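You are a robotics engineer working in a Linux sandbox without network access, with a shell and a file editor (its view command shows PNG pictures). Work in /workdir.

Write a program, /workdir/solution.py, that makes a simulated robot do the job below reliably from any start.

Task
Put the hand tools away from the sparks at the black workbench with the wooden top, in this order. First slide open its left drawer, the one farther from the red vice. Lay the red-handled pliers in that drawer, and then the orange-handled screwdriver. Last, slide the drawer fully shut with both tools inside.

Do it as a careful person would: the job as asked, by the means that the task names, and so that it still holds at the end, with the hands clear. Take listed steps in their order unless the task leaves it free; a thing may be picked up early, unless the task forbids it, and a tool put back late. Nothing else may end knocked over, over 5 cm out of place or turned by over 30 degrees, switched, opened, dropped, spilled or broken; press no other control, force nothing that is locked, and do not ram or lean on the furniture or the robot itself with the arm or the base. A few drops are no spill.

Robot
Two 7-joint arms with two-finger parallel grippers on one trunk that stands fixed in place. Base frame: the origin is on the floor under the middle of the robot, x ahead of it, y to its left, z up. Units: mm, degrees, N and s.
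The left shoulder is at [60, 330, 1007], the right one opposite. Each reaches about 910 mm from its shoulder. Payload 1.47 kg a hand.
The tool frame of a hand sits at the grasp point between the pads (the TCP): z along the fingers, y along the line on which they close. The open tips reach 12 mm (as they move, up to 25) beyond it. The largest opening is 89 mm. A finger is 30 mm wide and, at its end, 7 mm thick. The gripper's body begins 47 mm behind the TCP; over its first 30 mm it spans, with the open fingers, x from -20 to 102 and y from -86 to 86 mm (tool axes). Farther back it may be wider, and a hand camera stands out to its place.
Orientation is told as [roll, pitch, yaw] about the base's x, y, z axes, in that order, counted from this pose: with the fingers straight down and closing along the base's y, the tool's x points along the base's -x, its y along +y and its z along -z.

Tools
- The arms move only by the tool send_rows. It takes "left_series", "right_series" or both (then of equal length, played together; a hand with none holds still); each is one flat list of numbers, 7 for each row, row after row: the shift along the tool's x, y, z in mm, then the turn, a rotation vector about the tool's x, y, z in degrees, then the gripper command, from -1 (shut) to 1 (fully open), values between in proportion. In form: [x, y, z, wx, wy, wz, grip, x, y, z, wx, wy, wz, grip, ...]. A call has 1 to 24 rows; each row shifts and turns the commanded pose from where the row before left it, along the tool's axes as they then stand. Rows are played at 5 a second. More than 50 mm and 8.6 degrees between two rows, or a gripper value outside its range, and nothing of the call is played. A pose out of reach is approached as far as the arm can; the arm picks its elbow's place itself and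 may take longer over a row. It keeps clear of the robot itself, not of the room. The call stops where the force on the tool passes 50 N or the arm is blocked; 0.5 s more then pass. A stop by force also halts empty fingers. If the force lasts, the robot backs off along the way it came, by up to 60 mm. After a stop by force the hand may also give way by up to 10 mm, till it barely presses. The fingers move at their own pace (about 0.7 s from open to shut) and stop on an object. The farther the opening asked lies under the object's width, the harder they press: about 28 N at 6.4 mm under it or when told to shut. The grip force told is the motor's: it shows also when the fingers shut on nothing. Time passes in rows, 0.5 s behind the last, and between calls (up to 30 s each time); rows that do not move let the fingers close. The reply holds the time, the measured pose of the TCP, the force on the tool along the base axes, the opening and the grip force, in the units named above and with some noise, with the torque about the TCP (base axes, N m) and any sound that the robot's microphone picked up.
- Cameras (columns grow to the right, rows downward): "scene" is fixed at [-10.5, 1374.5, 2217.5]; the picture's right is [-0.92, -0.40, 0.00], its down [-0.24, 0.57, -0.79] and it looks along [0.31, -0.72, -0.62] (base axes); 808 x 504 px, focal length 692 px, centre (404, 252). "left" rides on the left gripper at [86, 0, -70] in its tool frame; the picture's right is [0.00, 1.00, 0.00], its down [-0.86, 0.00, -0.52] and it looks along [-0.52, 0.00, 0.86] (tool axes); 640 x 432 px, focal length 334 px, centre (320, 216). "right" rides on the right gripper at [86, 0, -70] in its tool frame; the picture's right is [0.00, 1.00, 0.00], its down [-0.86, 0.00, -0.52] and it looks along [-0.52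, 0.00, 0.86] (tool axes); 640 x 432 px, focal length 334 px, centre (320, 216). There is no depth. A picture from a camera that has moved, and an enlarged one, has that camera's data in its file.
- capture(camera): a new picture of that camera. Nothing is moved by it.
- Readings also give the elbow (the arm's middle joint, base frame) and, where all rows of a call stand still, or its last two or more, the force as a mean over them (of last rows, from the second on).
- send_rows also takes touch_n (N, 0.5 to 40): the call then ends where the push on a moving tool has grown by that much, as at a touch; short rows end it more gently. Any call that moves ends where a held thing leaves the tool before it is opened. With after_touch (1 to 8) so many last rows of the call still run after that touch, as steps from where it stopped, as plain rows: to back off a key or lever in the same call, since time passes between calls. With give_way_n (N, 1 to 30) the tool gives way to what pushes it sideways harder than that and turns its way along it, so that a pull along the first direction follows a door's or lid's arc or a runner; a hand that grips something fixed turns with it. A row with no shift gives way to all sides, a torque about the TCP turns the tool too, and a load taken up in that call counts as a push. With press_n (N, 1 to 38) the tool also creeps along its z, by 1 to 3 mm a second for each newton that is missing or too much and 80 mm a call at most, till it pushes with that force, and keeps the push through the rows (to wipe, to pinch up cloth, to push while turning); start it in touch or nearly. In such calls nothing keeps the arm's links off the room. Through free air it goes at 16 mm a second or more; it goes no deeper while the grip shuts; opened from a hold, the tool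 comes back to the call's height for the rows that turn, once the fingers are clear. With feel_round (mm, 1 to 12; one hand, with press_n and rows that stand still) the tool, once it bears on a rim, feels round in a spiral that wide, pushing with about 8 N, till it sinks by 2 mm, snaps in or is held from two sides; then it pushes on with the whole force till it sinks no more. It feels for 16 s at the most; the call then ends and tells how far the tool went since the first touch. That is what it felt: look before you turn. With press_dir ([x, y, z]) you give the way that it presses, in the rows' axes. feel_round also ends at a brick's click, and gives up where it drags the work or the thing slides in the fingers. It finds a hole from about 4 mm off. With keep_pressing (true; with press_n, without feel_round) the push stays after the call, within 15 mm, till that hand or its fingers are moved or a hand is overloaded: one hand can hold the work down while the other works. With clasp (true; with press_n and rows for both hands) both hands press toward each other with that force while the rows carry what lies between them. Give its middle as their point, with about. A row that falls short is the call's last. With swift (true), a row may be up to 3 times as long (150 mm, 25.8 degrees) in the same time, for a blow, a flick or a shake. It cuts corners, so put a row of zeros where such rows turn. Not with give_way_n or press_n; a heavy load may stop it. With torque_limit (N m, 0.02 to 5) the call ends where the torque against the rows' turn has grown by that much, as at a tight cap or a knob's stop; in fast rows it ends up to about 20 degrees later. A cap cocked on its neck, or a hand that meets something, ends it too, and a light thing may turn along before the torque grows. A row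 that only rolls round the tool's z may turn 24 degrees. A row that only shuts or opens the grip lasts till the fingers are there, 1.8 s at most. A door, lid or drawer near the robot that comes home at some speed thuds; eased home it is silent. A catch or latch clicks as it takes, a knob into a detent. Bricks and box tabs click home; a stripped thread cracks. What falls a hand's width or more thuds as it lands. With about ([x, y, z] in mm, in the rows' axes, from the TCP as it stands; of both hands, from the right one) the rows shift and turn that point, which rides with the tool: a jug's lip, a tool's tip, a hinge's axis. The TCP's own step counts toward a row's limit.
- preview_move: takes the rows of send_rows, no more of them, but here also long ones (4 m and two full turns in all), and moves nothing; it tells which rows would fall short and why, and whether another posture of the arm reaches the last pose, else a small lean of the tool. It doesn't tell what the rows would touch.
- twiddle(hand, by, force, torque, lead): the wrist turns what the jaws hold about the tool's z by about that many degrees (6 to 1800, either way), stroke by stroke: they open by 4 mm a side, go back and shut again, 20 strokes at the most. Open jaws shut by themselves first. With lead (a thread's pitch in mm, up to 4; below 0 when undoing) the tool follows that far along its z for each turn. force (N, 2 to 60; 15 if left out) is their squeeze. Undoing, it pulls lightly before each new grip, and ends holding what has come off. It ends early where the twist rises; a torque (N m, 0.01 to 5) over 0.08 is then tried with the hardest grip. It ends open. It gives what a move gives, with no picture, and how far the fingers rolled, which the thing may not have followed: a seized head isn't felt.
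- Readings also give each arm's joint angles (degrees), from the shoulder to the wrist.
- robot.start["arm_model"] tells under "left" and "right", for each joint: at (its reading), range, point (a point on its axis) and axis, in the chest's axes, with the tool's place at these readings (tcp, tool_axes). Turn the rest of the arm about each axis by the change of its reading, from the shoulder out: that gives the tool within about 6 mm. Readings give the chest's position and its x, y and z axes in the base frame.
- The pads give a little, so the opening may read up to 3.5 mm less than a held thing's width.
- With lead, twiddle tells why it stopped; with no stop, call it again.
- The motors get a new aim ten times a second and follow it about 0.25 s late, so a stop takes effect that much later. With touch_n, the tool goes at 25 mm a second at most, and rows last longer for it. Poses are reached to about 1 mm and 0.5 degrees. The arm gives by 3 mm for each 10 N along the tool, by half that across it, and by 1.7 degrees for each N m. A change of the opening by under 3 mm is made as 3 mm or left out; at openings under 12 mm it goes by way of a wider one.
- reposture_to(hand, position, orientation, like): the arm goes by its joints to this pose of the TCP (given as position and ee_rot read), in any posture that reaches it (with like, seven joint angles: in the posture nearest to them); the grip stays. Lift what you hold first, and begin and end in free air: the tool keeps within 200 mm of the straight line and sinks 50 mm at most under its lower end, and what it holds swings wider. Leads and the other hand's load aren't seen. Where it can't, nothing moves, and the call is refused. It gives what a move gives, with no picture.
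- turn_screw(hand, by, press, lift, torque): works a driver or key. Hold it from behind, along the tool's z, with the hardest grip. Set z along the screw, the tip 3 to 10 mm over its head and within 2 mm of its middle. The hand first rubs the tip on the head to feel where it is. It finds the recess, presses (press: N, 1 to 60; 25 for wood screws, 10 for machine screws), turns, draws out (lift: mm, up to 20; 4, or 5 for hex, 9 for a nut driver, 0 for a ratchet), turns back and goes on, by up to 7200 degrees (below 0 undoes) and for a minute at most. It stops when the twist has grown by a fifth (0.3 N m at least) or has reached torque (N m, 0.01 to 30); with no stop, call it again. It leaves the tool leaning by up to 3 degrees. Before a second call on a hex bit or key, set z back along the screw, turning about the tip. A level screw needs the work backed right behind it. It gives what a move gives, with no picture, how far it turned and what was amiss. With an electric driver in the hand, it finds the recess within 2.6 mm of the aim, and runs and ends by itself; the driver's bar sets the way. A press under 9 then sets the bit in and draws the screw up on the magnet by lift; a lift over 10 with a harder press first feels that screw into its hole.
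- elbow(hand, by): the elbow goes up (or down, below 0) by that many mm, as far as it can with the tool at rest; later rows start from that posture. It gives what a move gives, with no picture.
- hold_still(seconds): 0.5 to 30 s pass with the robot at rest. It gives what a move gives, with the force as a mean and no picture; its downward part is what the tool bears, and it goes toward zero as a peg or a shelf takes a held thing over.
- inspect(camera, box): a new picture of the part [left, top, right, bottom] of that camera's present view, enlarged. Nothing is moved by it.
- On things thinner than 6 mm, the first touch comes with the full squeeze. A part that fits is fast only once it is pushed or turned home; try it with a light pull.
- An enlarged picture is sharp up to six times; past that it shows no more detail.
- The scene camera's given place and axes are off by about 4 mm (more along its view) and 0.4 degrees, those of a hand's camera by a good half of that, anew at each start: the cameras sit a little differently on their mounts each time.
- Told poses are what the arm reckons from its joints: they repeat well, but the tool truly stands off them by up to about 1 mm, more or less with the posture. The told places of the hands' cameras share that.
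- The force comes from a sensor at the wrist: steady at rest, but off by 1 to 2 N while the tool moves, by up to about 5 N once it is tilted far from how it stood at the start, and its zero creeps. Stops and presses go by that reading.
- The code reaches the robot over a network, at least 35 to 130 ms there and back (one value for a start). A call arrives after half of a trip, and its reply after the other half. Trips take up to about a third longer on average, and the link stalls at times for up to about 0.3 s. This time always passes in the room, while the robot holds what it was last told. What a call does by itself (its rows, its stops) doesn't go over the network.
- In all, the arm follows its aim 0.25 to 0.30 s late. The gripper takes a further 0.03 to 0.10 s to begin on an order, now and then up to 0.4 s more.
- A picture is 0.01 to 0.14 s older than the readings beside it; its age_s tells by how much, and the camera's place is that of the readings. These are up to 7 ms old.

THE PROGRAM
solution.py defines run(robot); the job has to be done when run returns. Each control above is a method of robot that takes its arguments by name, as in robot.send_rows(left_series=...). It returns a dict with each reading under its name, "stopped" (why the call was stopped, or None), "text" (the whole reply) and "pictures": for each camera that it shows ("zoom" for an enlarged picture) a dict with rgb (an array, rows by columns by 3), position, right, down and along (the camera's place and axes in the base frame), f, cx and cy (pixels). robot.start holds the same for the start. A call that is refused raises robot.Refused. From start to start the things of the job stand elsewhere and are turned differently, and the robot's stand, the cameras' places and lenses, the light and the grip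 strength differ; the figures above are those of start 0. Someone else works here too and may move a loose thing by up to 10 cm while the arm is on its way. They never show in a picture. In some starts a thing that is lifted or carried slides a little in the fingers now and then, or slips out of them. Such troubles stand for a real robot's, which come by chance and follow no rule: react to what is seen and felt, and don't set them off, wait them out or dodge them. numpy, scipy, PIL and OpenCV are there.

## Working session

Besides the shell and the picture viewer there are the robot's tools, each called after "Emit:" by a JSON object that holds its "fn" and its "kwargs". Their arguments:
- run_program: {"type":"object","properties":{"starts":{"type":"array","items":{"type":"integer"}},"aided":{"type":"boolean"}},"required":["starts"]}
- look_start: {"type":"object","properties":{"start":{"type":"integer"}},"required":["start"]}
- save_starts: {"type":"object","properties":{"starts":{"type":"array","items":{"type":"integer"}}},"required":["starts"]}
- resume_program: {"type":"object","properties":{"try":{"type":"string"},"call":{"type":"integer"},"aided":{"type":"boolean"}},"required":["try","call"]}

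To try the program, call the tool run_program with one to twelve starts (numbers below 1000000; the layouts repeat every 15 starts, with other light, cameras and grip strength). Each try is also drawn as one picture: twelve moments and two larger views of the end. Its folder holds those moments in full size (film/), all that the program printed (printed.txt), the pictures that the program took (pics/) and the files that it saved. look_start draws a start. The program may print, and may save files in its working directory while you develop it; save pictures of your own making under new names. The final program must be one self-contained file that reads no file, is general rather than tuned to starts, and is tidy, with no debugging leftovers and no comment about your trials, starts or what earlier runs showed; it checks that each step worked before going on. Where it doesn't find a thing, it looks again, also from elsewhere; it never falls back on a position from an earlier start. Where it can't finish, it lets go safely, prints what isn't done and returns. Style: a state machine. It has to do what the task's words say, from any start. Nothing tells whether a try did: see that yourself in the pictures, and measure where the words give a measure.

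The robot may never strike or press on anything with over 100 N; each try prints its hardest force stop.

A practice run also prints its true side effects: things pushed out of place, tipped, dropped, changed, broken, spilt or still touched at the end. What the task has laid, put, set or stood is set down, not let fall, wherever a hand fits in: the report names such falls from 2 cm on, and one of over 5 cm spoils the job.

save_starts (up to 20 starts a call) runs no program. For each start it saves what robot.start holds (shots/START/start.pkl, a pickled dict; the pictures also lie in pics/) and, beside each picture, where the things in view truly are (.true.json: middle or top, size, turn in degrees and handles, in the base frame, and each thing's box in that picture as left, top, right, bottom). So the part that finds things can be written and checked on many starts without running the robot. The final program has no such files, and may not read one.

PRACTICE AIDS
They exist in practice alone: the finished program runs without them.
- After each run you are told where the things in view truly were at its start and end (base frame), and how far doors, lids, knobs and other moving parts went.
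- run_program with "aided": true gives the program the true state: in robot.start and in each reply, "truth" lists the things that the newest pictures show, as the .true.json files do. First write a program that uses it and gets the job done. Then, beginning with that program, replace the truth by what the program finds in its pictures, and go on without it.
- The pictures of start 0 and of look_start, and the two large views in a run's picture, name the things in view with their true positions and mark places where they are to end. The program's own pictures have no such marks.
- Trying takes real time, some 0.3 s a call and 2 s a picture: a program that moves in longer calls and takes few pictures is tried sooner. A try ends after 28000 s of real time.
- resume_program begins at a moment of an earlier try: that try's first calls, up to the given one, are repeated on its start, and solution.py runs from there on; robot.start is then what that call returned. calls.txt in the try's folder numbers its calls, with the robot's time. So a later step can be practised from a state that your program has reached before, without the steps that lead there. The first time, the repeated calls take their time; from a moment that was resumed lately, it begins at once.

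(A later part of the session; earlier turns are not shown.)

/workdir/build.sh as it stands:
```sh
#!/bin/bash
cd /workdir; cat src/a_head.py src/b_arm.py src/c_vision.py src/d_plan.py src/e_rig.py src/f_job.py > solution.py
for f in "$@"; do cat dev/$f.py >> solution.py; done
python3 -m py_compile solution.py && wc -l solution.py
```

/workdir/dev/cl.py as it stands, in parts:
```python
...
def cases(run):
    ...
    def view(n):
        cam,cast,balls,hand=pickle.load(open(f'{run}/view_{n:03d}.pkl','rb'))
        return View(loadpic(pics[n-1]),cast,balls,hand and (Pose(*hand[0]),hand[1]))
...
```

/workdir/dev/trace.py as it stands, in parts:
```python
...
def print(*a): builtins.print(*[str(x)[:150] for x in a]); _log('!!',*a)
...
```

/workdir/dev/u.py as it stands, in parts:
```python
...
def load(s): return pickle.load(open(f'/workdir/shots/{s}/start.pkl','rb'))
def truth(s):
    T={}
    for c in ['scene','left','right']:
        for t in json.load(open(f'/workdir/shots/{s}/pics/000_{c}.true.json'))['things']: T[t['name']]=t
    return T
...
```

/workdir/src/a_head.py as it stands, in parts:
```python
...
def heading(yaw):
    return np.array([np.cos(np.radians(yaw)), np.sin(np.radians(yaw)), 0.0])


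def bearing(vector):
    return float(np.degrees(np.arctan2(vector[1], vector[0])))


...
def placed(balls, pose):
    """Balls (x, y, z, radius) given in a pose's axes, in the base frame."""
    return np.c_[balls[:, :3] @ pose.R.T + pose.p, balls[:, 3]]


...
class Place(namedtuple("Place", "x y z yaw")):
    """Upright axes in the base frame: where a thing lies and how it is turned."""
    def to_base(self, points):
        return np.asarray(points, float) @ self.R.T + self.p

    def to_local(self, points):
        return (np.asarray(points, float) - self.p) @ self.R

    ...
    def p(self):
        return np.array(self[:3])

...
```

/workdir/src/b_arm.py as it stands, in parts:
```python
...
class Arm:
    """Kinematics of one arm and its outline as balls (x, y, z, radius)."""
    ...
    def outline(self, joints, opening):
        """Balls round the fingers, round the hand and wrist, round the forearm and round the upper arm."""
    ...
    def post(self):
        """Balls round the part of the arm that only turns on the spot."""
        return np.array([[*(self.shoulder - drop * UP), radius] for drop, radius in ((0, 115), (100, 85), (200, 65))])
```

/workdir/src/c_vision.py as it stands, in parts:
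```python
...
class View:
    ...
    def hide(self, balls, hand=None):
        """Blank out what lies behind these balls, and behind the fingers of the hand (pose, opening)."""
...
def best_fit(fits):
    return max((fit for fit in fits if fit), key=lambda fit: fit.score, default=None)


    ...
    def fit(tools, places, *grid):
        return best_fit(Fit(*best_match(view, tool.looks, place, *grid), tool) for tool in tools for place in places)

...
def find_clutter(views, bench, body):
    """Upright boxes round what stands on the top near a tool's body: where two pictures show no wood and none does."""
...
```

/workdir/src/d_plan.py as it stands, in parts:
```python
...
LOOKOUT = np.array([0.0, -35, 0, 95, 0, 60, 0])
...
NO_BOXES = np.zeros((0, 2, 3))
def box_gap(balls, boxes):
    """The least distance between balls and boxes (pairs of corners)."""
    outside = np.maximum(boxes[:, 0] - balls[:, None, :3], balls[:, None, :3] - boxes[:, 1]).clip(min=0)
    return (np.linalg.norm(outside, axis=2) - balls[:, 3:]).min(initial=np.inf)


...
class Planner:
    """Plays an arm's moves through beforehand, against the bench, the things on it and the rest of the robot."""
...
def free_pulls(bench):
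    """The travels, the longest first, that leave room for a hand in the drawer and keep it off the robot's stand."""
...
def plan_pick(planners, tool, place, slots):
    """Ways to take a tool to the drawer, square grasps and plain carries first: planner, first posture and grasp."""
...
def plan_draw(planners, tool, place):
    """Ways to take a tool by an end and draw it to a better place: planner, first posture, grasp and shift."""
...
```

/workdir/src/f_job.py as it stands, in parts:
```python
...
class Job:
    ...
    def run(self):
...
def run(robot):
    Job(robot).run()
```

```bash
cd /workdir && cat src/f_job.py
```

```text
# ---------------------------------------------------------------- the job

SLOTS = (-125.0, 125.0)
MOST_STATES, MOST_TROUBLES, MOST_DRAWS = 200, 15, 3

# Ways to look at a point: (lean from straight down towards the bench, turn to the bench's left).
FROM_THE_FRONT = ((45, 0), (40, 20), (40, -20), (55, 0), (35, 0))
FROM_ABOVE = ((10, 0), (18, 40), (18, -40), (0, 0), (45, 0), (45, 40), (45, -40))


def rotated(plans, count):
    """The plans with the first few put last, so that a second try is made in another way."""
    tried = list(itertools.islice(plans, count))
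    return itertools.chain(plans, tried)


class Job:
    """The state machine. Each state is a method that returns the next one, or None at the end."""

    def __init__(self, robot):
        self.rig = Rig(robot)
        self.arm = None            # the arm at work
        self.bench = None          # the bench's axes
        self.located = False       # whether they have been fixed from close by
        self.pulled = 0.0          # how far the drawer is out
        self.handle_grip = None    # set while the hand is at the handle
        self.tool = self.place = self.grasp = None
        self.overviews = []        # pictures of the top with that tool blanked out
        self.bumps = NO_BOXES      # where the fingers have met a thing on the top
        self.shift = None          # how the tool is to be drawn, if it is taken by an end
        self.draws = Counter()
        self.carry = None          # the way to the drawer, set while a tool is held
        self.lifted = set()        # names of the tools that have left the top
        self.inside = {}           # places of the tools seen in the drawer, by name
        self.opened = self.home = self.shut = False
        self.troubles = Counter()

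    def run(self):
        state = self.survey
        for _ in range(MOST_STATES):
            try:
                state = state()
            except Trouble as trouble:
                print(f"{state.__name__}: {trouble}")
                self.troubles[state.__name__] += 1
                state = self.recover if sum(self.troubles.values()) < MOST_TROUBLES else None
            if state is None:
                break
        self.finish()

    # ---- getting about

    def planner(self, arm):
        """For moves from where the arms are now."""
        return Planner(arm, self.bench, self.pulled, self.rig.balls(self.rig.other(arm)), margin=3)

    def lookout(self, arm, aside=0.0):
        """A raised posture from which the hand camera overlooks this arm's half of the bench."""
        towards = bearing(self.bench.to_base([250, 300 * arm.side - 200, 0]) - arm.shoulder) if self.bench else 0.0
        return np.r_[arm.sense * (towards + aside), LOOKOUT[1:]]

    def planners(self, target, clutter=NO_BOXES):
        """For planning ahead with room to spare: one for each arm, the nearer first, the other at its lookout."""
        def parked(arm):
            return np.vstack(arm.outline(self.lookout(arm), 89) + (arm.post(),))

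        arms = sorted(self.rig.arms, key=lambda arm: np.linalg.norm(arm.shoulder - target))
        return [Planner(arm, self.bench, self.pulled, parked(*self.rig.other(arm)), 7, clutter) for arm in arms]

    def travel(self, arm, goal):
        if np.abs(self.rig.joints(arm) - goal).max() > 1.5:
            stops = self.planner(arm).route(self.rig.joints(arm), goal, self.rig.opening(arm))
            if stops is None:
                raise Trouble("no free way for the arm")
            for stop in stops:
                self.rig.reposture(arm, stop)

    def park(self):
        for arm in sorted(self.rig.arms, key=lambda arm: arm is not self.arm):
            self.travel(arm, self.lookout(arm))

    def begin(self, plans):
        """Take an arm to the first posture of the first plan that it can get to; that plan, or None."""
        for plan in itertools.islice(plans, 6):
            arm, joints = plan[0].arm, plan[1]
            other, = self.rig.other(arm)
            try:
                if np.abs(self.rig.joints(other) - self.lookout(other)).max() > 10:
                    self.travel(other, self.lookout(other))
                self.travel(arm, joints)
            except Trouble:
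                continue
            self.arm = arm
            return plan
        return None

    def views_of(self, point, angles, distance):
        """Hand camera pictures of a point in the bench's axes, from one angle after the other."""
        def effort(plan):
            arm, joints = plan[0].arm, plan[1]
            return np.abs(joints - self.rig.joints(arm)).sum() + 150 * (arm is not self.arm)

        target = self.bench.to_base(point)
        for lean, slant in angles:
            direction = turn(UP, self.bench.yaw + slant) @ turn((0, 1, 0), -lean) @ -UP
            plans = [(planner, joints) for planner in self.planners(target)
                     for joints in planner.viewpoints(self.rig.mounts[planner.arm.name], target, direction, distance)]
            if self.begin(sorted(plans, key=effort)):
                self.rig.set_grip(self.arm, 89.0)
                yield self.rig.look(self.arm.name)

    # ---- finding the bench and its drawer

    def survey(self):
        rig = self.rig
        views = [rig.look(camera) for camera in rig.casts]
        score, bench = find_bench(views)
        self.bench = bench if score > 0.35 else None
        for aside, enough in ((0, 0.65), (-35, 0.55), (35, 0.35)):
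            for arm in rig.arms:
                self.travel(arm, self.lookout(arm, aside))
            views += [rig.look(camera) for camera in rig.casts]
            score, bench = find_bench(views)
            if score > enough:
                self.bench = bench
                return self.find_drawer
        raise Trouble("the workbench is not to be seen")

    def find_drawer(self):
        """The top's front edge gives the drawer's way; the handle next to the top's left end is the one wanted."""
        for view in self.views_of([BAR_X, 0, BAR_Z], FROM_THE_FRONT, 380):
            bench = find_front_edge(view, self.bench)
            handle = find_handle(view, bench, 0, sideways=100) if bench else None
            if handle is not None and abs(handle[0] - BAR_X) < 15:
                self.bench = Place(*bench.to_base([(handle[0] - BAR_X) / 2, handle[1], 0]), bench.yaw)
                self.located = True
                return self.open_drawer
        raise Trouble("the left drawer's handle is not to be seen")

    # ---- sliding the drawer

    def open_drawer(self):
        end = self.take_handle(free_pulls(self.bench))
        if self.pulled < 25:
            self.slide(25, step=3, force=36)    # out of its catch
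        self.stroke(end)
        self.leave_handle()
        return self.check_open

    def check_open(self):
        """Look into the drawer: how far it is out and which tools lie in it decide what comes next."""
        handle = None
        for view in self.views_of([(FRONT_X - self.pulled) / 2, 0, DRAWER_FLOOR_Z], FROM_ABOVE, 440):
            if handle is None:
                handle = find_handle(view, self.bench, self.pulled)
            for name in self.lifted - set(self.inside):
                fit = find_tool(view, name, self.bench, (FRONT_X - self.pulled, 250),
                                (-DRAWER_INNER_HALF, DRAWER_INNER_HALF), DRAWER_FLOOR_Z)
                if fit:
                    self.inside[name] = fit.place
                elif self.on_top(view, name) or self.on_top(self.rig.look("scene"), name):
                    self.lifted.remove(name)
            if handle is not None and self.lifted <= set(self.inside):
                break
        if handle is None:
            raise Trouble("the drawer's handle is not where it was left")
        if abs(BAR_X - handle[0] - self.pulled) > 15:
            self.pulled = BAR_X - handle[0]
        if len(self.inside) == len(TOOLS):
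            return self.shut_drawer
        if self.pulled < OPEN_ENOUGH:
            return self.open_drawer
        self.opened = True
        return self.look_for_tool

    def shut_drawer(self):
        self.take_handle([0])
        if self.pulled > 20:
            self.stroke(20)
        self.home = self.slide(-35, step=2, force=20) and self.pulled < 7
        self.leave_handle()
        return self.check_shut

    def check_shut(self):
        """The drawer counts as shut if it was felt to come home and its handle is seen back under the top."""
        for view in self.views_of([BAR_X - self.pulled, 0, BAR_Z], FROM_THE_FRONT, 380):
            handle = find_handle(view, find_front_edge(view, self.bench) or self.bench, self.pulled)
            if handle is None:
                continue
            self.pulled = max(0.0, BAR_X - handle[0])
            if len(self.inside) < len(TOOLS):
                return self.open_drawer
            self.shut = self.home and self.pulled < 10
            return None if self.shut else self.shut_drawer
        raise Trouble("the drawer's handle is not to be seen")

    def take_handle(self, ends):
        """Grip the handle in a way that serves for sliding the drawer to one of ends; that end."""
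        plans = plan_stroke(self.planners(self.bench.to_base([-self.pulled, 0, BAR_Z])), self.pulled, ends)
        failures = self.troubles["open_drawer"] + self.troubles["shut_drawer"]
        plan = self.begin(rotated(plans, failures % 3))
        if plan is None:
            raise Trouble("the handle is out of reach")
        _, _, self.handle_grip, end = plan
        _, before, at = handle_approach(self.bench, self.handle_grip, self.pulled)
        self.rig.set_grip(self.arm, HANDLE_OPENING)
        self.rig.move(self.arm, [before], step=20)
        stopped = self.rig.feel(self.arm, [at], touch_n=6)
        if self.pulled == 0 and not stopped:
            self.touch_front()
        self.close_on_handle()
        return end

    def touch_front(self):
        """Touch the shut drawer's front with the finger tips, which tells the bench's place better than a picture."""
        rig, arm, inward = self.rig, self.arm, heading(self.bench.yaw)
        if rig.feel(arm, [shifted(rig.aims[arm.name], 30 * inward)], step=2, touch_n=3):
            here = rig.pose(arm)
            error = self.bench.to_local(here.p)[0] + tips_lead(here.R, HANDLE_OPENING, inward) - FRONT_X
            if abs(error) < 18:
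                self.bench = Place(*self.bench.to_base([error, 0, 0]), self.bench.yaw)
        rig.move(arm, [handle_pose(self.bench, self.handle_grip, 0, FLAT_TILT)], step=8)

    def close_on_handle(self):
        """Shut the fingers on the bar and let the hand rest where the bar has drawn it."""
        rig, arm = self.rig, self.arm
        rig.set_grip(arm, 0.0)
        if not 6 < rig.opening(arm) < 18:
            raise Trouble("the fingers did not close on the handle")
        rig.move(arm, [Pose(rig.pose(arm).p, rig.aims[arm.name].R)])

    def slide(self, travel, step, force):
        """Move the held handle along the runners to this travel. True if it met this force on the way."""
        rig, arm, inward = self.rig, self.arm, heading(self.bench.yaw)
        held = rig.pose(arm).p
        goal = Pose(held + (self.pulled - travel) * inward, rig.aims[arm.name].R)
        stopped = rig.feel(arm, [goal], step=step, touch_n=force)
        self.pulled -= (rig.pose(arm).p - held) @ inward
        if rig.opening(arm) < 6:
            raise Trouble("the handle slipped from the fingers")
        return bool(stopped) or rig.lag(arm) > 12

    def stroke(self, end):
        """Slide the drawer over the free part of its way, tilting the hand round the bar where that is planned."""
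        tilt = handle_tilt(self.handle_grip, self.pulled)
        if tilt != handle_tilt(self.handle_grip, end):
            self.stroke_to(TILT_AT)
            self.rig.set_grip(self.arm, 22.0)
            pose = handle_pose(self.bench, self.handle_grip, self.pulled, handle_tilt(self.handle_grip, end))
            self.rig.move(self.arm, [pose], swing=5)
            self.close_on_handle()
        self.stroke_to(end)

    def stroke_to(self, travel):
        if self.slide(travel, step=5, force=18):
            raise Trouble(f"the drawer sticks {self.pulled:.0f} mm out")

    def leave_handle(self):
        rig, arm = self.rig, self.arm
        above = handle_approach(self.bench, self.handle_grip, self.pulled)[0]
        rig.set_grip(arm, HANDLE_OPENING)
        here = rig.pose(arm)
        room = np.clip(self.bench.to_local(here.p)[0] - BAR_X + self.pulled + 50, 0, 50)
        rig.move(arm, [shifted(here, -room * here.R[:, 2])], step=12)
        self.handle_grip = None
        rig.move(arm, [above], step=20)

    # ---- putting a tool away

    def on_top(self, view, name):
        return find_tool(view, name, self.bench, (-40, TOP_DEPTH), (VICE_Y, LEFT_END + 20), TOP_Z)

    def look_for_tool(self):
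        """Find the first tool that is not in the drawer yet: from the lookouts, else along the bench."""
        name = next(name for name in TOOLS if name not in self.inside)
        self.park()
        self.overviews = [self.rig.look(camera) for camera in self.rig.casts]
        fit = best_fit(self.on_top(view, name) for view in self.overviews)
        for y in (-150, 150, -450, -750):
            fit = fit or best_fit(self.on_top(view, name) for view in self.views_of([200, y, TOP_Z], [(25, 0)], 420))
        if fit is None:
            raise Trouble(f"the {name} cannot be seen")
        _, self.place, self.tool = fit
        for view in self.overviews:
            view.hide(placed(self.tool.body + [0, 0, 0, 9], self.place))
        self.lifted.discard(name)
        return self.reach_for_tool

    def free_slots(self):
        """Where across the drawer the tool may be laid, the best place first."""
        def across(place):
            return self.bench.to_local(place.p)[1]

        if self.inside:
            return [max(SLOTS, key=lambda slot: min(abs(slot - across(place)) for place in self.inside.values()))]
        return sorted(SLOTS, key=lambda slot: abs(slot - across(self.place)))

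    def sight_tool(self):
        """Find the tool anew with the working hand's camera: whether it lies as it was thought to, None if unseen."""
        x, y, _ = self.bench.to_local(self.place.p)
        fit = find_tool(self.rig.look(self.arm.name), self.tool.name, self.bench,
                        (max(-40, x - 220), x + 220), (y - 220, y + 220), TOP_Z)
        if fit is None:
            return None
        same = (np.linalg.norm(fit.place.p - self.place.p) < 20 and abs(wrap(fit.place.yaw - self.place.yaw)) < 10
                and abs(fit.tool.holds[0].at - self.tool.holds[0].at) < 5)
        _, self.place, self.tool = fit
        return bool(same)

    def reach_for_tool(self):
        """Make for a grasp that keeps clear of other things; at need, of those at least that have been felt."""
        tool, place, retry = self.tool, self.place, self.troubles["take_tool"] % 3
        seen = find_clutter(self.overviews, self.bench, placed(tool.body, place))
        for clutter in (np.vstack([seen, self.bumps]), self.bumps):
            planners = self.planners(place.p, clutter)
            plan = self.begin(rotated(plan_pick(planners, tool, place, self.free_slots()), retry))
            if plan is None and self.draws[tool.name] < MOST_DRAWS:
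                plan = self.begin(rotated(plan_draw(planners, tool, place), retry))
            if plan:
                self.grasp, self.shift = plan[2], plan[3] if plan[2].hold else None
                self.rig.set_grip(self.arm, grasp_opening(tool, self.grasp))
                return self.check_tool
        raise Trouble(f"the {tool.name} cannot be reached")

    def check_tool(self):
        return {True: self.take_tool, False: self.reach_for_tool, None: self.look_for_tool}[self.sight_tool()]

    def take_tool(self):
        """Come down to just above the tool, look a last time, and close the fingers on it."""
        rig, arm, grasp, planner = self.rig, self.arm, self.grasp, self.planner(self.arm)
        _, near, pose = grasp_approach(arm, self.tool, self.place, grasp)
        if planner.trace(rig.joints(arm), [near, pose], grasp_opening(self.tool, grasp)) is None:
            return self.reach_for_tool
        self.come_down(near, step=5, force=4)
        unmoved = self.sight_tool()
        if not unmoved:
            self.rise()
            return self.check_tool if unmoved is None else self.reach_for_tool
        tool = self.tool
        _, near, pose = grasp_approach(arm, tool, self.place, grasp)
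        self.come_down(near, step=5, force=4)
        self.come_down(pose, step=3, force=3)
        rig.set_grip(arm, 0.0)
        if not -12 < rig.opening(arm) - tool.holds[grasp.hold].width < 6:
            raise Trouble(f"the fingers did not close on the {tool.name}")
        if grasp.hold:
            return self.draw_tool
        self.carry = plan_carry(planner, rig.joints(arm), tool, as_gripped(tool, self.place, grasp), self.free_slots())
        if self.carry is None:
            raise Trouble(f"there is no way to the drawer with the {tool.name} held so")
        self.lifted.add(tool.name)
        return self.carry_tool

    def come_down(self, pose, step, force):
        """Feel the way to a pose at the tool. What stops the fingers is kept in mind, unless the tool has moved."""
        rig, arm = self.rig, self.arm
        if rig.feel(arm, [pose], step=step, touch_n=force) and np.linalg.norm(rig.pose(arm).p - pose.p) > 4:
            tips = placed(finger_balls(rig.opening(arm) + 10), rig.pose(arm))[::4, :3]
            self.rise()
            if self.sight_tool():
                self.bumps = np.vstack([self.bumps, np.stack([tips * [1, 1, 0] - 3, tips + 3], axis=1)])
            raise Trouble("the fingers met something on their way down")

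    def draw_tool(self):
        self.draws[self.tool.name] += 1
        here = self.rig.aims[self.arm.name]
        self.rig.move(self.arm, [shifted(here, 2 * UP), shifted(here, self.shift + 2 * UP)], step=5, touch_n=6)
        self.let_go()
        return self.look_for_tool

    def carry_tool(self):
        for poses, step in ((self.carry[:2], 12), (self.carry[2:-1], 22)):
            stopped = self.rig.feel(self.arm, poses, step=step, swing=7)
            self.check_hold()
            if stopped:
                raise Trouble(stopped)
        return self.lay_tool

    def lay_tool(self):
        rig, arm, rest = self.rig, self.arm, self.carry[-1]
        rig.feel(arm, [shifted(rest, 25 * UP)], step=5, touch_n=5)
        self.check_hold()
        self.set_down(rest.p[2])
        if rig.pose(arm).p[2] > rest.p[2] + 18:
            raise Trouble(f"the {self.tool.name} came down on something")
        self.let_go()
        return self.check_open

    def check_hold(self):
        if self.rig.opening(self.arm) < self.tool.holds[0].width - 20 or "left the tool" in self.rig.readings["text"]:
            self.carry = None
            raise Trouble(f"the {self.tool.name} slipped from the fingers")

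    def set_down(self, rest_z):
        """Lower the held tool till it bears; one that hangs askew is pressed a little more to bring it level."""
        for push in (2.5, 6.0):
            here = self.rig.aims[self.arm.name]
            if here.p[2] > rest_z + 4:
                self.rig.feel(self.arm, [shifted(here, (rest_z - 3 - here.p[2]) * UP)], step=3, touch_n=push)
                self.check_hold()

    def put_back(self):
        """Take the held tool back along its way and set it down where it lay."""
        here = self.rig.pose(self.arm).p
        passed = np.argmin([np.hypot(*(pose.p - here)[:2]) for pose in self.carry[:-1]])
        self.rig.feel(self.arm, self.carry[passed::-1], touch_n=10)
        self.check_hold()
        self.set_down(self.carry[0].p[2] - 10)

    def let_go(self):
        self.rig.set_grip(self.arm, max(self.tool.release, self.rig.grips[self.arm.name]))
        self.carry = None
        self.rise()

    def rise(self):
        rig, arm = self.rig, self.arm
        here = rig.aims[arm.name]
        rig.move(arm, [shifted(here, -15 * here.R[:, 2])], step=8)
        rig.move(arm, way_up(arm, rig.aims[arm.name]), step=25)

    # ---- getting out of trouble, and the end

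    def free_hand(self):
        """Put down or let go of whatever is held and get the hand into free air."""
        if self.handle_grip:
            self.leave_handle()
        elif self.carry:
            self.put_back()
            self.let_go()
        elif self.tool and self.rig.pose(self.arm).p[2] < HOVER_Z - 10 and self.rig.pose(self.arm).R[2, 2] < -0.4:
            self.let_go()

    def recover(self):
        self.free_hand()
        if not self.located:
            return self.survey
        return self.check_open if self.pulled > 100 else self.check_shut

    def finish(self):
        try:
            self.free_hand()
            self.park()
        except Trouble as trouble:
            print(f"The arms could not be parked: {trouble}")
        undone = ["opening the drawer"] * (not self.opened) \
            + [f"laying the {name} in the drawer" for name in TOOLS if name not in self.inside] \
            + ["shutting the drawer"] * (not self.shut)
        print(f"Not done: {', '.join(undone)}." if undone else "Both tools are in the left drawer, and it is shut.")


def run(robot):
    Job(robot).run()
```

```bash
cd /workdir && cat dev/p3.py dev/p4.py dev/cl.py dev/inject.py dev/trace.py dev/review.py dev/lib.py dev/sub.py; ls runs | tail -30
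```

```text
from lib import *
from multiprocessing import Pool
_cp=carry_path
last=[None]
class L(list): pass
def carry_path(planner,tool,place,carry,held):
    r=L(_cp(planner,tool,place,carry,held)); r.c=carry; return r
_pc=plan_carry
def plan_carry(*a):
    r=_pc(*a)
    if r: last[0]=r.c
    return r
import lib; lib.carry_path=carry_path; lib.plan_carry=plan_carry
def one(s):
    B,park,pl=setup(s,0); out=[]
    pls=sorted(pl,key=lambda p:np.linalg.norm(p.arm.shoulder-B.p))
    t=time.process_time(); r=next(plan_stroke(pls,0,free_pulls(B)),None); end=r[3]
    B,park,pl=setup(s,end); pls=sorted(pl,key=lambda p:np.linalg.norm(p.arm.shoulder-B.p))
    r2=next(plan_stroke(pls,end,[0]),None)
    line=f"{s:2d} {r[0].arm.name[0]}{tuple(r[2])} {end} {r2 and (r2[0].arm.name[0],tuple(r2[2]))} {time.process_time()-t:.1f}s"
    for name in TOOLS:
        tool=TOOLS[name][0]; P=toolplace(s,tool); t=time.process_time()
        pls=sorted(pl,key=lambda p:np.linalg.norm(p.arm.shoulder-P.p))
        for slot in (-125,125):
            r=next(plan_pick(pls,tool,P,[slot]),None)
            line+=f" | {name[0]} "+(f"{r[0].arm.name[0]}{tuple(r[2])} sw{last[0].swing:.0f} e{last[0].early} in{last[0].inside}" if r else 'NONE')
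        line+=f" {time.process_time()-t:.1f}s"
    return line
if __name__=='__main__':
    with Pool(2) as p: print('\n'.join(p.map(one,range(15))))
from lib import *
from multiprocessing import Pool
def one(s):
    rng=np.random.default_rng(s); B,park,pl=setup(s,0); end=min(free_pulls(B)[0],300)
    B,park,pl=setup(s,end); line=f"{s:2d}"
    for name in TOOLS:
        tool=TOOLS[name][0]; P0=toolplace(s,tool); res=[]; tm=0
        for k in range(10):
            a=rng.uniform(0,360); P=Place(*(P0.p+rng.uniform(55,100)*heading(a)),P0.yaw+rng.uniform(-40,40))
            if B.to_local(P.p)[0]<25: continue
            t=time.process_time(); pls=sorted(pl,key=lambda p:np.linalg.norm(p.arm.shoulder-P.p))
            slots=[-125,125] if name=='pliers' else [125 if B.to_local(toolplace(s,TOOLS['pliers'][0]).p)[1]<0 else -125]
            r=next(plan_pick(pls,tool,P,slots),None)
            if r: res.append(f"{r[2].pitch}"+(f"s{r[2].skew}" if r[2].skew else '')+(f"r{r[2].roll}" if r[2].roll else ''))
            else: res.append(('RAKE' if next(plan_rake(pls,tool,P),None) else 'NONE')+f"({P.x:.0f},{P.y:.0f},{P.yaw:.0f})")
            tm=max(tm,time.process_time()-t)
        line+=f" | {name[0]} {' '.join(res)} {tm:.0f}s"
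    return line
if __name__=='__main__':
    with Pool(2) as p: print('\n'.join(p.map(one,range(15),1)))
"""cl.py RUNGLOB... : clutter maps at each first reach (lookout views) and after the first sight"""
import sys,glob,re,os,pickle,numpy as np,cv2
from PIL import Image
from u import loadpic
exec(''.join(open('/workdir/src/'+f).read() for f in ('a_head.py','b_arm.py','c_vision.py','d_plan.py')))
def cases(run):
    L=open(run+'/trace.txt').read().split('\n'); pics=[f for f in sorted(glob.glob(run+'/pics/*.png')) if not os.path.basename(f).startswith('000')]
    def view(n):
        cam,cast,balls,hand=pickle.load(open(f'{run}/view_{n:03d}.pkl','rb'))
        return View(loadpic(pics[n-1]),cast,balls,hand and (Pose(*hand[0]),hand[1]))
    st=None; out=[]
    for l in L:
        if l.startswith('== '):
            st=l.split()[1]
            if st=='look_for_tool': cur=[]; out.append(cur)
        m=re.match(r'== open_drawer.*bench=\[(.*)\]',l)
        if m: B=Place(*np.array(m.group(1).split(),float))
        m=re.match(r'   view (\d+)',l)
        if m: n=int(m.group(1))
        m=re.match(r'   find_tool (\w+) z900 (-|([\d.]+) \[(.*)\] g=(.*))',l)
        if m and st in('look_for_tool','check_tool'):
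            fit=None if m.group(2)=='-' else Fit(float(m.group(3)),Place(*np.array(m.group(4).split(),float)),[t for t in TOOLS[m.group(1)] if t.holds[0].at==float(m.group(5))][0])
            cur.append((st,n,fit))
    return B,view,out
def draw(boxes,fit,label):
    im=np.full((240,240,3),40,np.uint8); c=fit.place.p
    def px(p): return (int(120-(p[1]-c[1])/2),int(120-(p[0]-c[0])/2))
    for b in sorted(boxes,key=lambda b:b[1,2]):
        h=(b[1,2]-TOP_Z)/83; cv2.rectangle(im,px(b[0]),px(b[1]),(int(255*h),int(120+60*h),int(255*(1-h))),-1)
    for b in placed(fit.tool.body,fit.place): cv2.circle(im,px(b),int(b[3]/2),(255,60,60),-1)
    for s in(-1,1): cv2.circle(im,px(fit.place.to_base([fit.tool.holds[0].at,s*(fit.tool.holds[0].opening/2+4),0])),5,(255,255,255),1)
    cv2.putText(im,label,(2,12),0,0.4,(0,255,0)); return im
if __name__=='__main__':
    tiles=[]
    for run in sorted(sum([glob.glob('/workdir/runs/'+g) for g in sys.argv[1:]],[])):
        B,view,cs=cases(run); done=set()
        for cur in cs[:int(os.environ.get('N',9))]:
            far=[c for c in cur if c[0]=='look_for_tool']; near=[c for c in cur if c[0]=='check_tool' and c[2]][:1]
            fit=best_fit(c[2] for c in far)
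            if not fit or (fit.tool.name in done and not os.environ.get('N')): continue
            done.add(fit.tool.name); V=[]
            for group in (far,near):
                if not group: continue
                fit=best_fit(c[2] for c in group)
                for c in group:
                    v=view(c[1]); v.hide(placed(fit.tool.body+[0,0,0,9],fit.place)); V.append(v)
                if group is far or os.environ.get('NEAR'): tiles.append(draw(find_clutter(V,B,placed(fit.tool.body,fit.place)),fit,run.split('start')[-1]+(' near' if group is near else '')))
    W=8; tiles+=[tiles[0]*0]*(-len(tiles)%W)
    Image.fromarray(np.vstack([np.hstack([np.pad(t,((1,1),(1,1),(0,0))) for t in tiles[i:i+W]]) for i in range(0,len(tiles),W)])).save('/workdir/pics/m.png')

# ---- development fault injection: exercises rake_tool and put_back once for each tool
_raked=set(); _backed=set()
_pp=plan_pick
def plan_pick(planners,tool,place,slots):
    if tool.name not in _raked:
        _raked.add(tool.name); return iter(())
    return _pp(planners,tool,place,slots)
_lt=Job.lay_tool
@functools.wraps(_lt)
def _lt2(self):
    if self.tool.name not in _backed:
        _backed.add(self.tool.name)
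        self.rig.feel(self.arm,[shifted(self.carry[-1],40*UP)],step=5,touch_n=5)
        raise Trouble('injected')
    return _lt(self)
Job.lay_tool=_lt2


# ---- development tracing
np.set_printoptions(precision=1,suppress=True,linewidth=200)
import functools, builtins
_LOG=open('trace.txt','w')
def _log(*a): builtins.print(*a,file=_LOG,flush=True)
def print(*a): builtins.print(*[str(x)[:150] for x in a]); _log('!!',*a)
def _wrap(cls,name,fmt):
    f=getattr(cls,name)
    @functools.wraps(f)
    def g(*a,**k):
        r=f(*a,**k); s=fmt(r,*a,**k)
        if s: _log(s)
        return r
    setattr(cls,name,g)
def _st(name):
    f=getattr(Job,name)
    @functools.wraps(f)
    def g(self):
        _log(f"== {name} t={self.rig.readings['time_s']} pulled={self.pulled:.1f} arm={self.arm and self.arm.name}"+(f" {self.grasp} {self.shift} bumps={len(self.bumps)}" if name=='take_tool' else '')+(f" {self.handle_grip}" if name=='leave_handle' else '')+(f" bench={np.array(self.bench)}" if name in('find_drawer','open_drawer','leave_handle') else ''))
        return f(self)
    setattr(Job,name,g)
for _n in 'survey find_drawer open_drawer leave_handle check_open shut_drawer check_shut look_for_tool reach_for_tool check_tool draw_tool take_tool carry_tool lay_tool recover put_back'.split():
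    if hasattr(Job,_n): _st(_n)
def _extra(s): return [l for l in s.readings['text'].split('\n') if not l.startswith(('left_','right_','chest','time_s','left joints','right joints','stopped in','stops so'))]
def _pl(r,s,arm,rows,**k):
    return f"   rows {arm.name[0]} n={len(rows)} {k.get('touch_n','')} p={s.pose(arm).p} err={s.pose(arm).p-s.aims[arm.name].p} F={np.array(s.readings[arm.name+'_force'])} w={s.opening(arm)} g={s.readings[arm.name+'_grip_force']} q={s.joints(arm).round().astype(int)} {(r or '')[:70]} {_extra(s) or ''}"
_wrap(Rig,'_play',_pl)
_wrap(Rig,'reposture',lambda r,s,arm,goal:f"   post {arm.name[0]} p={s.pose(arm).p} q={s.joints(arm).round().astype(int)} dq={np.abs(s.joints(arm)-goal).max():.1f} {[l for l in _extra(s) if 'lean' in l or 'heard' in l] or ''}")
def _fn(name,fmt):
    f=globals()[name]
    def g(*a,**k):
        r=f(*a,**k); _log('   '+name,fmt(r,*a)); return r
    globals()[name]=g
_fn('find_tool',lambda r,v,t,*a:f"{t} z{a[-1]:.0f} "+(f"{r[0]:.2f} {np.array(r[1])} g={r[2].holds[0].at}" if r else '-'))
_fn('find_bench',lambda r,*a:f"{r[0]:.2f} {np.array(r[1])}")
_fn('find_front_edge',lambda r,*a:f"{np.array(r)}")
_fn('find_handle',lambda r,*a:f"{r}")

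import pickle as _pk
_VN=[0]
def _vo(r,s,camera,picture):
    _VN[0]+=1
    carrier=next((a for a in s.arms if a.name==camera),None)
    hand=carrier and (tuple(s.pose(carrier)),s.opening(carrier))
    _pk.dump((camera,s.casts[camera],s.balls(s.other(carrier)),hand),open(f'view_{_VN[0]:03d}.pkl','wb'))
    return f"   view {_VN[0]} {camera}"
_wrap(Rig,'view_of',_vo)
"""review.py RUNPREFIX : per-run digest and a montage of the last look into the drawer"""
import sys,glob,re,os,numpy as np
from PIL import Image,ImageDraw
runs=sorted(glob.glob(f'/workdir/runs/{sys.argv[1]}*'),key=lambda r:int(r.split('start')[-1]))
tiles=[]
for run in runs:
    L=open(run+'/trace.txt').read().split('\n'); pics=[f for f in sorted(glob.glob(run+'/pics/*.png')) if not os.path.basename(f).startswith('000')]
    st=None; view=0; last=None; sc={}; moves=[]; prev=None; widths=[]; fmax=0; ends=[]; bs=[]
    for l in L:
        if l.startswith('== '): st=l.split()[1]
        m=re.match(r'   view (\d+)',l)
        if m: view=int(m.group(1))
        m=re.match(r'   find_bench ([\d.]+)',l)
        if m: bs.append(m.group(1))
        m=re.match(r'   find_tool (\w+) z(\d+) ([\d.]+) \[(.*)\] g=(.*)',l)
        if m:
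            p=np.array(m.group(4).split(),float)
            if m.group(2)=='747': last=view; sc.setdefault('in',[]).append(float(m.group(3)))
            elif st in('check_tool','take_tool'):
                sc.setdefault('near',[]).append(float(m.group(3)))
                if prev and prev[0]==m.group(1):
                    d=np.linalg.norm(p[:2]-prev[1][:2]); a=(p[3]-prev[1][3]+180)%360-180
                    if d>20 or abs(a)>10: moves.append(f"{m.group(1)[0]}{d:.0f}/{a:.0f}")
                prev=(m.group(1),p)
        if l.startswith('== carry_tool'): prev=None
        if st in('check_tool','take_tool') and re.match(r'   find_tool \w+ z900 -',l): moves.append('lost')
        m=re.search(r'F=\[(.*?)\] w=([\d.]+) g=([\d.]+)',l)
        if m:
            fmax=max(fmax,np.linalg.norm(np.array(m.group(1).split(),float)))
            if st=='take_tool' and float(m.group(3))>10: widths.append(m.group(2))
    print(run.split('/')[-1][4:],'bench',bs[-1] if bs else '','near',min(sc.get('near',[0])),'in',min(sc.get('in',[0])),'moved',*moves,'w',*widths,f'F{fmax:.0f}','draw'*sum('== draw' in l for l in L),'back'*any('put_back' in l for l in L))
    if last:
        t=Image.open(pics[last-1]).convert('RGB').resize((384,259)); ImageDraw.Draw(t).text((4,4),run.split('/')[-1],fill=(0,255,255)); tiles.append(t)
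M=Image.new('RGB',(384*4,259*((len(tiles)+3)//4)))
for k,t in enumerate(tiles): M.paste(t,(k%4*384,k//4*259))
M.save('/workdir/pics/m.png')
import time,sys
from u import *
from c1 import bench as tb
exec(''.join(open('/workdir/src/'+f).read() for f in ('a_head.py','b_arm.py','c_vision.py','d_plan.py')))
np.set_printoptions(precision=1,suppress=True,linewidth=170)
def setup(s,pulled,B=None):
    d=load(s); O,a,b=tb(s); B=B or Place(*O,bearing(a))
    arms={h:Arm(d,h) for h in ('left','right')}
    park={h:np.r_[a.sense*bearing(B.to_base([250,-200+250*a.side,0])-a.shoulder),LOOKOUT[1:]] for h,a in arms.items()}
    balls={h:np.vstack(a.outline(park[h],89)+(a.post(),)) for h,a in arms.items()}
    return B,park,[Planner(arms[h],B,pulled,balls['left' if h=='right' else 'right'],7) for h in arms]
def toolplace(s,tool):
    n,off=('pliers',[0,4,0]) if tool.name=='pliers' else ('cross screwdriver',[-52,2,0])
    T=truth(s); P=Place(*T[n]['centre'],T[n]['yaw']); return Place(*P.to_base(off),P.yaw)
def sub(p,pairs):
    s=open(p).read()
    for a,b in pairs:
        assert s.count(a)==1,(p,a,s.count(a))
        s=s.replace(a,b)
    open(p,'w').write(s)
def between(p,a,b,new):
    s=open(p).read(); i=s.index(a); j=s.index(b,i) if b else len(s)
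    open(p,'w').write(s[:i]+new+s[j:])
017_start37
017_start41
017_start48
017_start52
017_start56
017_start63
017_start67
017_start71
017_start82
017_start97
018_start120
018_start121
018_start122
018_start124
018_start125
018_start126
018_start127
018_start128
018_start129
018_start130
018_start132
018_start134
019_start11
019_start12
019_start14
019_start3
019_start5
019_start7
020_start10
020_start6
```

```bash
cd /workdir/dev && cat u.py && python3 -c "
from u import *
import json
T=truth(11)
for k,v in T.items(): print(k,{a:b for a,b in v.items() if a in('centre','size','yaw','top')})
"; nproc; cat ../runs/019_start11/printed.txt | head -30
```

```text
import pickle, json, numpy as np, cv2
from PIL import Image
def load(s): return pickle.load(open(f'/workdir/shots/{s}/start.pkl','rb'))
def truth(s):
    T={}
    for c in ['scene','left','right']:
        for t in json.load(open(f'/workdir/shots/{s}/pics/000_{c}.true.json'))['things']: T[t['name']]=t
    return T
def proj(p,P):
    d=np.asarray(P,float)-p['position']
    z=d@p['along']
    return np.stack([p['cx']+p['f']*(d@p['right'])/z,p['cy']+p['f']*(d@p['down'])/z],-1),z
def ray(p,u,v):
    return np.array(p['along'])+(u-p['cx'])/p['f']*np.array(p['right'])+(v-p['cy'])/p['f']*np.array(p['down'])
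def hit(p,u,v,z):
    r=ray(p,u,v); return p['position']+r*(z-p['position'][2])/r[2]
def ortho(p,x0,x1,y0,y1,z,res):
    xs=np.arange(x1,x0,-res); ys=np.arange(y1,y0,-res)
    X,Y=np.meshgrid(xs,ys,indexing='ij')
    uv,d=proj(p,np.stack([X,Y,np.full_like(X,z)],-1).astype(float))
    uv[d<=0]=-10
    return cv2.remap(p['rgb'],(uv[...,0]-.5).astype('f4'),(uv[...,1]-.5).astype('f4'),cv2.INTER_LINEAR)
def loadpic(path):
    j=json.load(open(path.replace('.png','.json')))
    p={k:(np.array(v) if isinstance(v,list) else v) for k,v in j.items()}
    p['rgb']=np.array(Image.open(path).convert('RGB')); return p
left workbench drawer {'centre': [645.0, 129.0, 778.0]}
pliers {'centre': [812.0, -403.0, 908.0], 'size': [173.0, 40.0, 16.0], 'yaw': 117.0}
cross screwdriver {'centre': [753.0, -121.0, 915.0], 'size': [204.0, 34.0, 31.0], 'yaw': 64.0}
2
take_tool: stopped in row 13 (right hand): the force on the tool changed by as much as was asked; the commanded pose now lies on the row's line, as fa
take_tool: stopped in row 13 (right hand): the force on the tool changed by as much as was asked; the commanded pose now lies on the row's line, as fa
take_tool: stopped in row 14 (right hand): the force on the tool changed by as much as was asked; the commanded pose now lies on the row's line, as fa
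take_tool: stopped in row 13 (right hand): the force on the tool changed by as much as was asked; the commanded pose now lies on the row's line, as fa
take_tool: stopped in row 14 (right hand): the force on the tool changed by as much as was asked; the commanded pose now lies on the row's line, as fa
take_tool: stopped in row 14 (right hand): the force on the tool changed by as much as was asked; the commanded pose now lies on the row's line, as fa
take_tool: stopped in row 13 (right hand): the force on the tool changed by as much as was asked; the commanded pose now lies on the row's line, as fa
take_tool: stopped in row 15 (right hand): the force on the tool changed by as much as was asked; the commanded pose now lies on the row's line, as fa
take_tool: stopped in row 15 (right hand): the force on the tool changed by as much as was asked; the commanded pose now lies on the row's line, as fa
take_tool: stopped in row 14 (right hand): the force on the tool changed by as much as was asked; the commanded pose now lies on the row's line, as fa
take_tool: stopped in row 15 (right hand): the force on the tool changed by as much as was asked; the commanded pose now lies on the row's line, as fa
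take_tool: stopped in row 16 (right hand): the force on the tool changed by as much as was asked; the commanded pose now lies on the row's line, as fa
take_tool: stopped in row 16 (right hand): the force on the tool changed by as much as was asked; the commanded pose now lies on the row's line, as fa
carry_tool: the pliers slipped from the fingers
lay_tool: injected
Not done: laying the pliers in the drawer, laying the screwdriver in the drawer, shutting the drawer.
```

```bash
cd /workdir/dev && cat > p5.py <<'E'
"""p5.py RUNGLOB.. : plan picks with the clutter seen in saved runs, as they were and with the tool moved at random"""
import sys,time,glob,os,pickle
from cl import *
from u import load
from multiprocessing import Pool
np.set_printoptions(precision=0,suppress=True,linewidth=170)
def planners(start,B,pulled,target,clutter):
    arms=[Arm(start,h) for h in('left','right')]
    def lookout(a): return np.r_[a.sense*bearing(B.to_base([250,300*a.side-200,0])-a.shoulder),LOOKOUT[1:]]
    parked=lambda a:np.vstack(a.outline(lookout(a),89)+(a.post(),))
    return [Planner(a,B,pulled,parked([o for o in arms if o is not a][0]),7,clutter) for a in sorted(arms,key=lambda a:np.linalg.norm(a.shoulder-target))]
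def one(run):
    s=int(run.split('start')[-1]); start=load(s%15); B,view,cs=cases(run); line=f"{s}({s%15})"; done=set(); rng=np.random.default_rng(s)
    for cur in cs:
        far=[c for c in cur if c[0]=='look_for_tool']; fit=best_fit(c[2] for c in far)
        if not fit or fit.tool.name in done: continue
        done.add(fit.tool.name); V=[]
        for c in far:
            v=view(c[1]); v.hide(placed(fit.tool.body+[0,0,0,9],fit.place)); V.append(v)
        tool=fit.tool; line+=f"\n    {tool.name[0]}"
        base=find_clutter(V,B,placed(tool.body,fit.place)); tm=0
        for k in range(int(os.environ.get('K',0))+1):
            P=fit.place
            if k:
                P=Place(*(P.p+rng.uniform(30,100)*heading(rng.uniform(0,360))),P.yaw+rng.uniform(-40,40))
                if B.to_local(placed(tool.body,P)[:,:3])[:,0].min()<0 or box_gap(placed(tool.body,P),base)<3: continue
            t=time.process_time(); cl=find_clutter(V,B,placed(tool.body,P)); pls=planners(start,B,free_pulls(B)[0],P.p,cl)
            r=next(plan_pick(pls,tool,P,[-125,125] if tool.name=='pliers' else [125]),None)
            if r: line+=f" {r[0].arm.name[0]}{r[2].pitch}"+(f"s{r[2].skew}" if r[2].skew else '')+(f"r{r[2].roll}" if r[2].roll else '')
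            else:
                r=next(plan_draw(pls,tool,P),None)
                line+=(f" DRAW{tuple(r[2])}{r[3][:2]}" if r else " NONE")+f"({P.x:.0f},{P.y:.0f},{P.yaw:.0f})"
                if not r: line+='+' if next(plan_pick(planners(start,B,free_pulls(B)[0],P.p,NO_BOXES),tool,P,[-125,125]),None) else '-'
            tm=max(tm,time.process_time()-t)
        line+=f" {tm:.1f}s"
    return line
if __name__=='__main__':
    runs=sorted(sum([glob.glob('/workdir/runs/'+g) for g in sys.argv[1:]],[]))
    with Pool(2) as p:
        for l in p.imap(one,runs): print(l,flush=True)
E
time python3 p5.py '018*' '017*' 019_start11 2>&1 | tail -90
```

```text
112(7)
    p r48s-12 0.4s
    s l8 0.2s
33(3)
    p r24s-12 0.3s
    s r0r-8 0.4s
37(7)
    p r48s-12 0.4s
    s l8 0.2s
41(11)
    p r32 0.2s
    s r8 0.2s
48(3)
    p r24s-12 0.3s
    s r16 0.2s
52(7)
    p r48 0.4s
    s l8 0.2s
56(11)
    p r32 0.2s
    s r8 0.2s
63(3)
    p r24s-12 0.3s
    s r16 0.2s
67(7)
    p r48 0.3s
    s l8 0.2s
71(11)
    p r32 0.2s
    s r8 0.2s
82(7)
    p r48 0.4s
    s l8 0.1s
97(7)
    p r48 0.3s
    s l8 0.2s
120(0)
    p r24 0.8s
    s l32 0.2s
121(1)
    p r32 1.6s
    s l0 0.2s
122(2)
    p r0 0.2s
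    s r24 0.3s
124(4)
    p r0 0.2s
    s l24 0.2s
125(5)
    p l32 1.2s
    s l40 0.2s
126(6)
    p r0 0.2s
    s r8 0.1s
127(7)
    p r48 0.3s
    s l8 0.2s
128(8)
    p r0 0.2s
    s r0 0.2s
129(9)
    p r16 0.5s
    s r24 0.6s
130(10)
    p r8s-12 0.7s
    s l8 0.2s
132(12)
    p l8 0.1s
    s l0r-8 0.2s
134(14)
    p r16 0.2s
    s r40 0.7s
11(11)
    p r32 0.2s
real	0m19.892s
user	0m35.109s
sys	0m1.209s
```

```bash
cd /workdir/dev && time K=14 timeout 570 python3 p5.py '018*' 017_start33 017_start41 2>&1 | tail -90
```

```text
33(3)
    p r24s-12 r0 r0 r0 r0 r32 r24s-12 r0 r32s-24 r0 r40s12 r24 0.3s
    s r0r-8 r0 r24 0.3s
41(11)
    p r32 r40s24 r40s24 r16 r8 NONE(893,-449,82)- r48s24 r40s24 r8 r48s-24 r40 DRAW(1, 180, 12, 40, 0)[-96.  27.](891,-357,122) r16 r24s12 0.5s
    s r8 r0r-8 r16 r0 r0 r16 r8 r8 r40s-16 r0r-16 r0r-16 r24 r24 r0 r0 0.4s
120(0)
    p r24 r16 r24s-12 r24 r24 r16 r16 r24 r16 r16 1.7s
    s l32 r40 l40 r40 l24 l32 r40 l48s32 0.4s
121(1)
    p r32 r32s-12 r32s-12 r32s-12 r24 r32 2.7s
    s l0 l16 l8 l0 l8 l8 l16 l8 l16 0.2s
122(2)
    p r0 r0 r0 r0 r0 r0 r0 r0 r0 r0 r0 r0 r0 r0 r0 0.2s
    s r24 r16 r32 r16 r40 r40 r8 r8 r24 r16 r0 r24 r8 r32 r8 0.3s
124(4)
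    p r0 r0 r0 r0 r0 r0 r0 0.2s
    s l24 l32 l32 l48s16 r32 l32 l16 l8 l24 l24 l8 l48s-16 l40 l16 l32 0.5s
125(5)
    p l32 r24 r24s-24 r24s-24 r24 r24s-24 r16s24 r16 r16s12 r16s12 r16s24 2.6s
    s l40 l16 l24 l24 l48s-32r-8 l48s-32r-8 l48s-16r-8 DRAW(2, 180, -48, 48, 0)[-98.  18.](944,372,-113) l16 l0r16 l40 l16r-8 l8 l8r-8 l24 0.4s
126(6)
    p r0 r0 r0 r16 r0 r0 r0 r0 r24 r0 r8 r0 r16 r0 r0 0.2s
    s r8 r0 r0 r0 r8r-16 r0 r0 r8 r0 r16 r16 r16 r0 r0r8 r16 0.3s
127(7)
    p r48 r48 r40 r48 r32 r32 r48 DRAW(1, 180, -36, 32, 0)[-65.  76.](904,-199,-163) r32 DRAW(1, 180, 0, 40, 0)[-95. -31.](909,-96,-132) NONE(913,-208,-158)+ r32s-12 NONE(919,-176,-133)- 0.7s
    s l8 l8 r0 r0 l16 l0 l8 l0 l24 l8 l0 r0 l0 r16 l16 0.4s
128(8)
    p r0 r0 r0 r0 r0 r0 r0 r0 r0 r0 r0 r0 r0 r0 r0 0.2s
    s r0 r0 r0 r0 r0 r0 r0 0.1s
129(9)
    p r16 r16 r16 r24 r16 r16 0.9s
    s r24 r24 r8r-8 r0r-8 r16 r16 r0r-16 r0r-16 r16 r8 r16 r8r-8 r40s-16 1.1s
130(10)
    p r8s-12 r8 r8s-12 r8 r8 r8 r8 r8 r8 0.7s
    s l8 l0 l0 l8 l8 l16 l0 l0 l0 l0 l8 l24 l0 l8 l8 0.2s
132(12)
    p l8 l16 l32 l24 l16 l24 l24 l32 l8 l24 l32 0.2s
    s l0r-8 l0 l0r-8 l0 l16r8 l0 l0r-8 l0r-8 l24 l0 l8 l0r-8 l16s-16r-16 l16 0.5s
134(14)
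    p r16 r24 r16 r24 r16 r16 r16 r24s-12 r24 r24s-24 r16 2.2s
    s r40 r40 r40 r40 r40s-32 r40 r32 r48s-16 r40 r40 r32 r32 r32 r32 1.0s
real	1m5.250s
user	1m54.926s
sys	0m0.628s
```

```bash
cd /workdir && sed -i 's/exercises rake_tool/exercises draw_tool/' dev/inject.py && ./build.sh trace inject
```

```text
1443 solution.py
```

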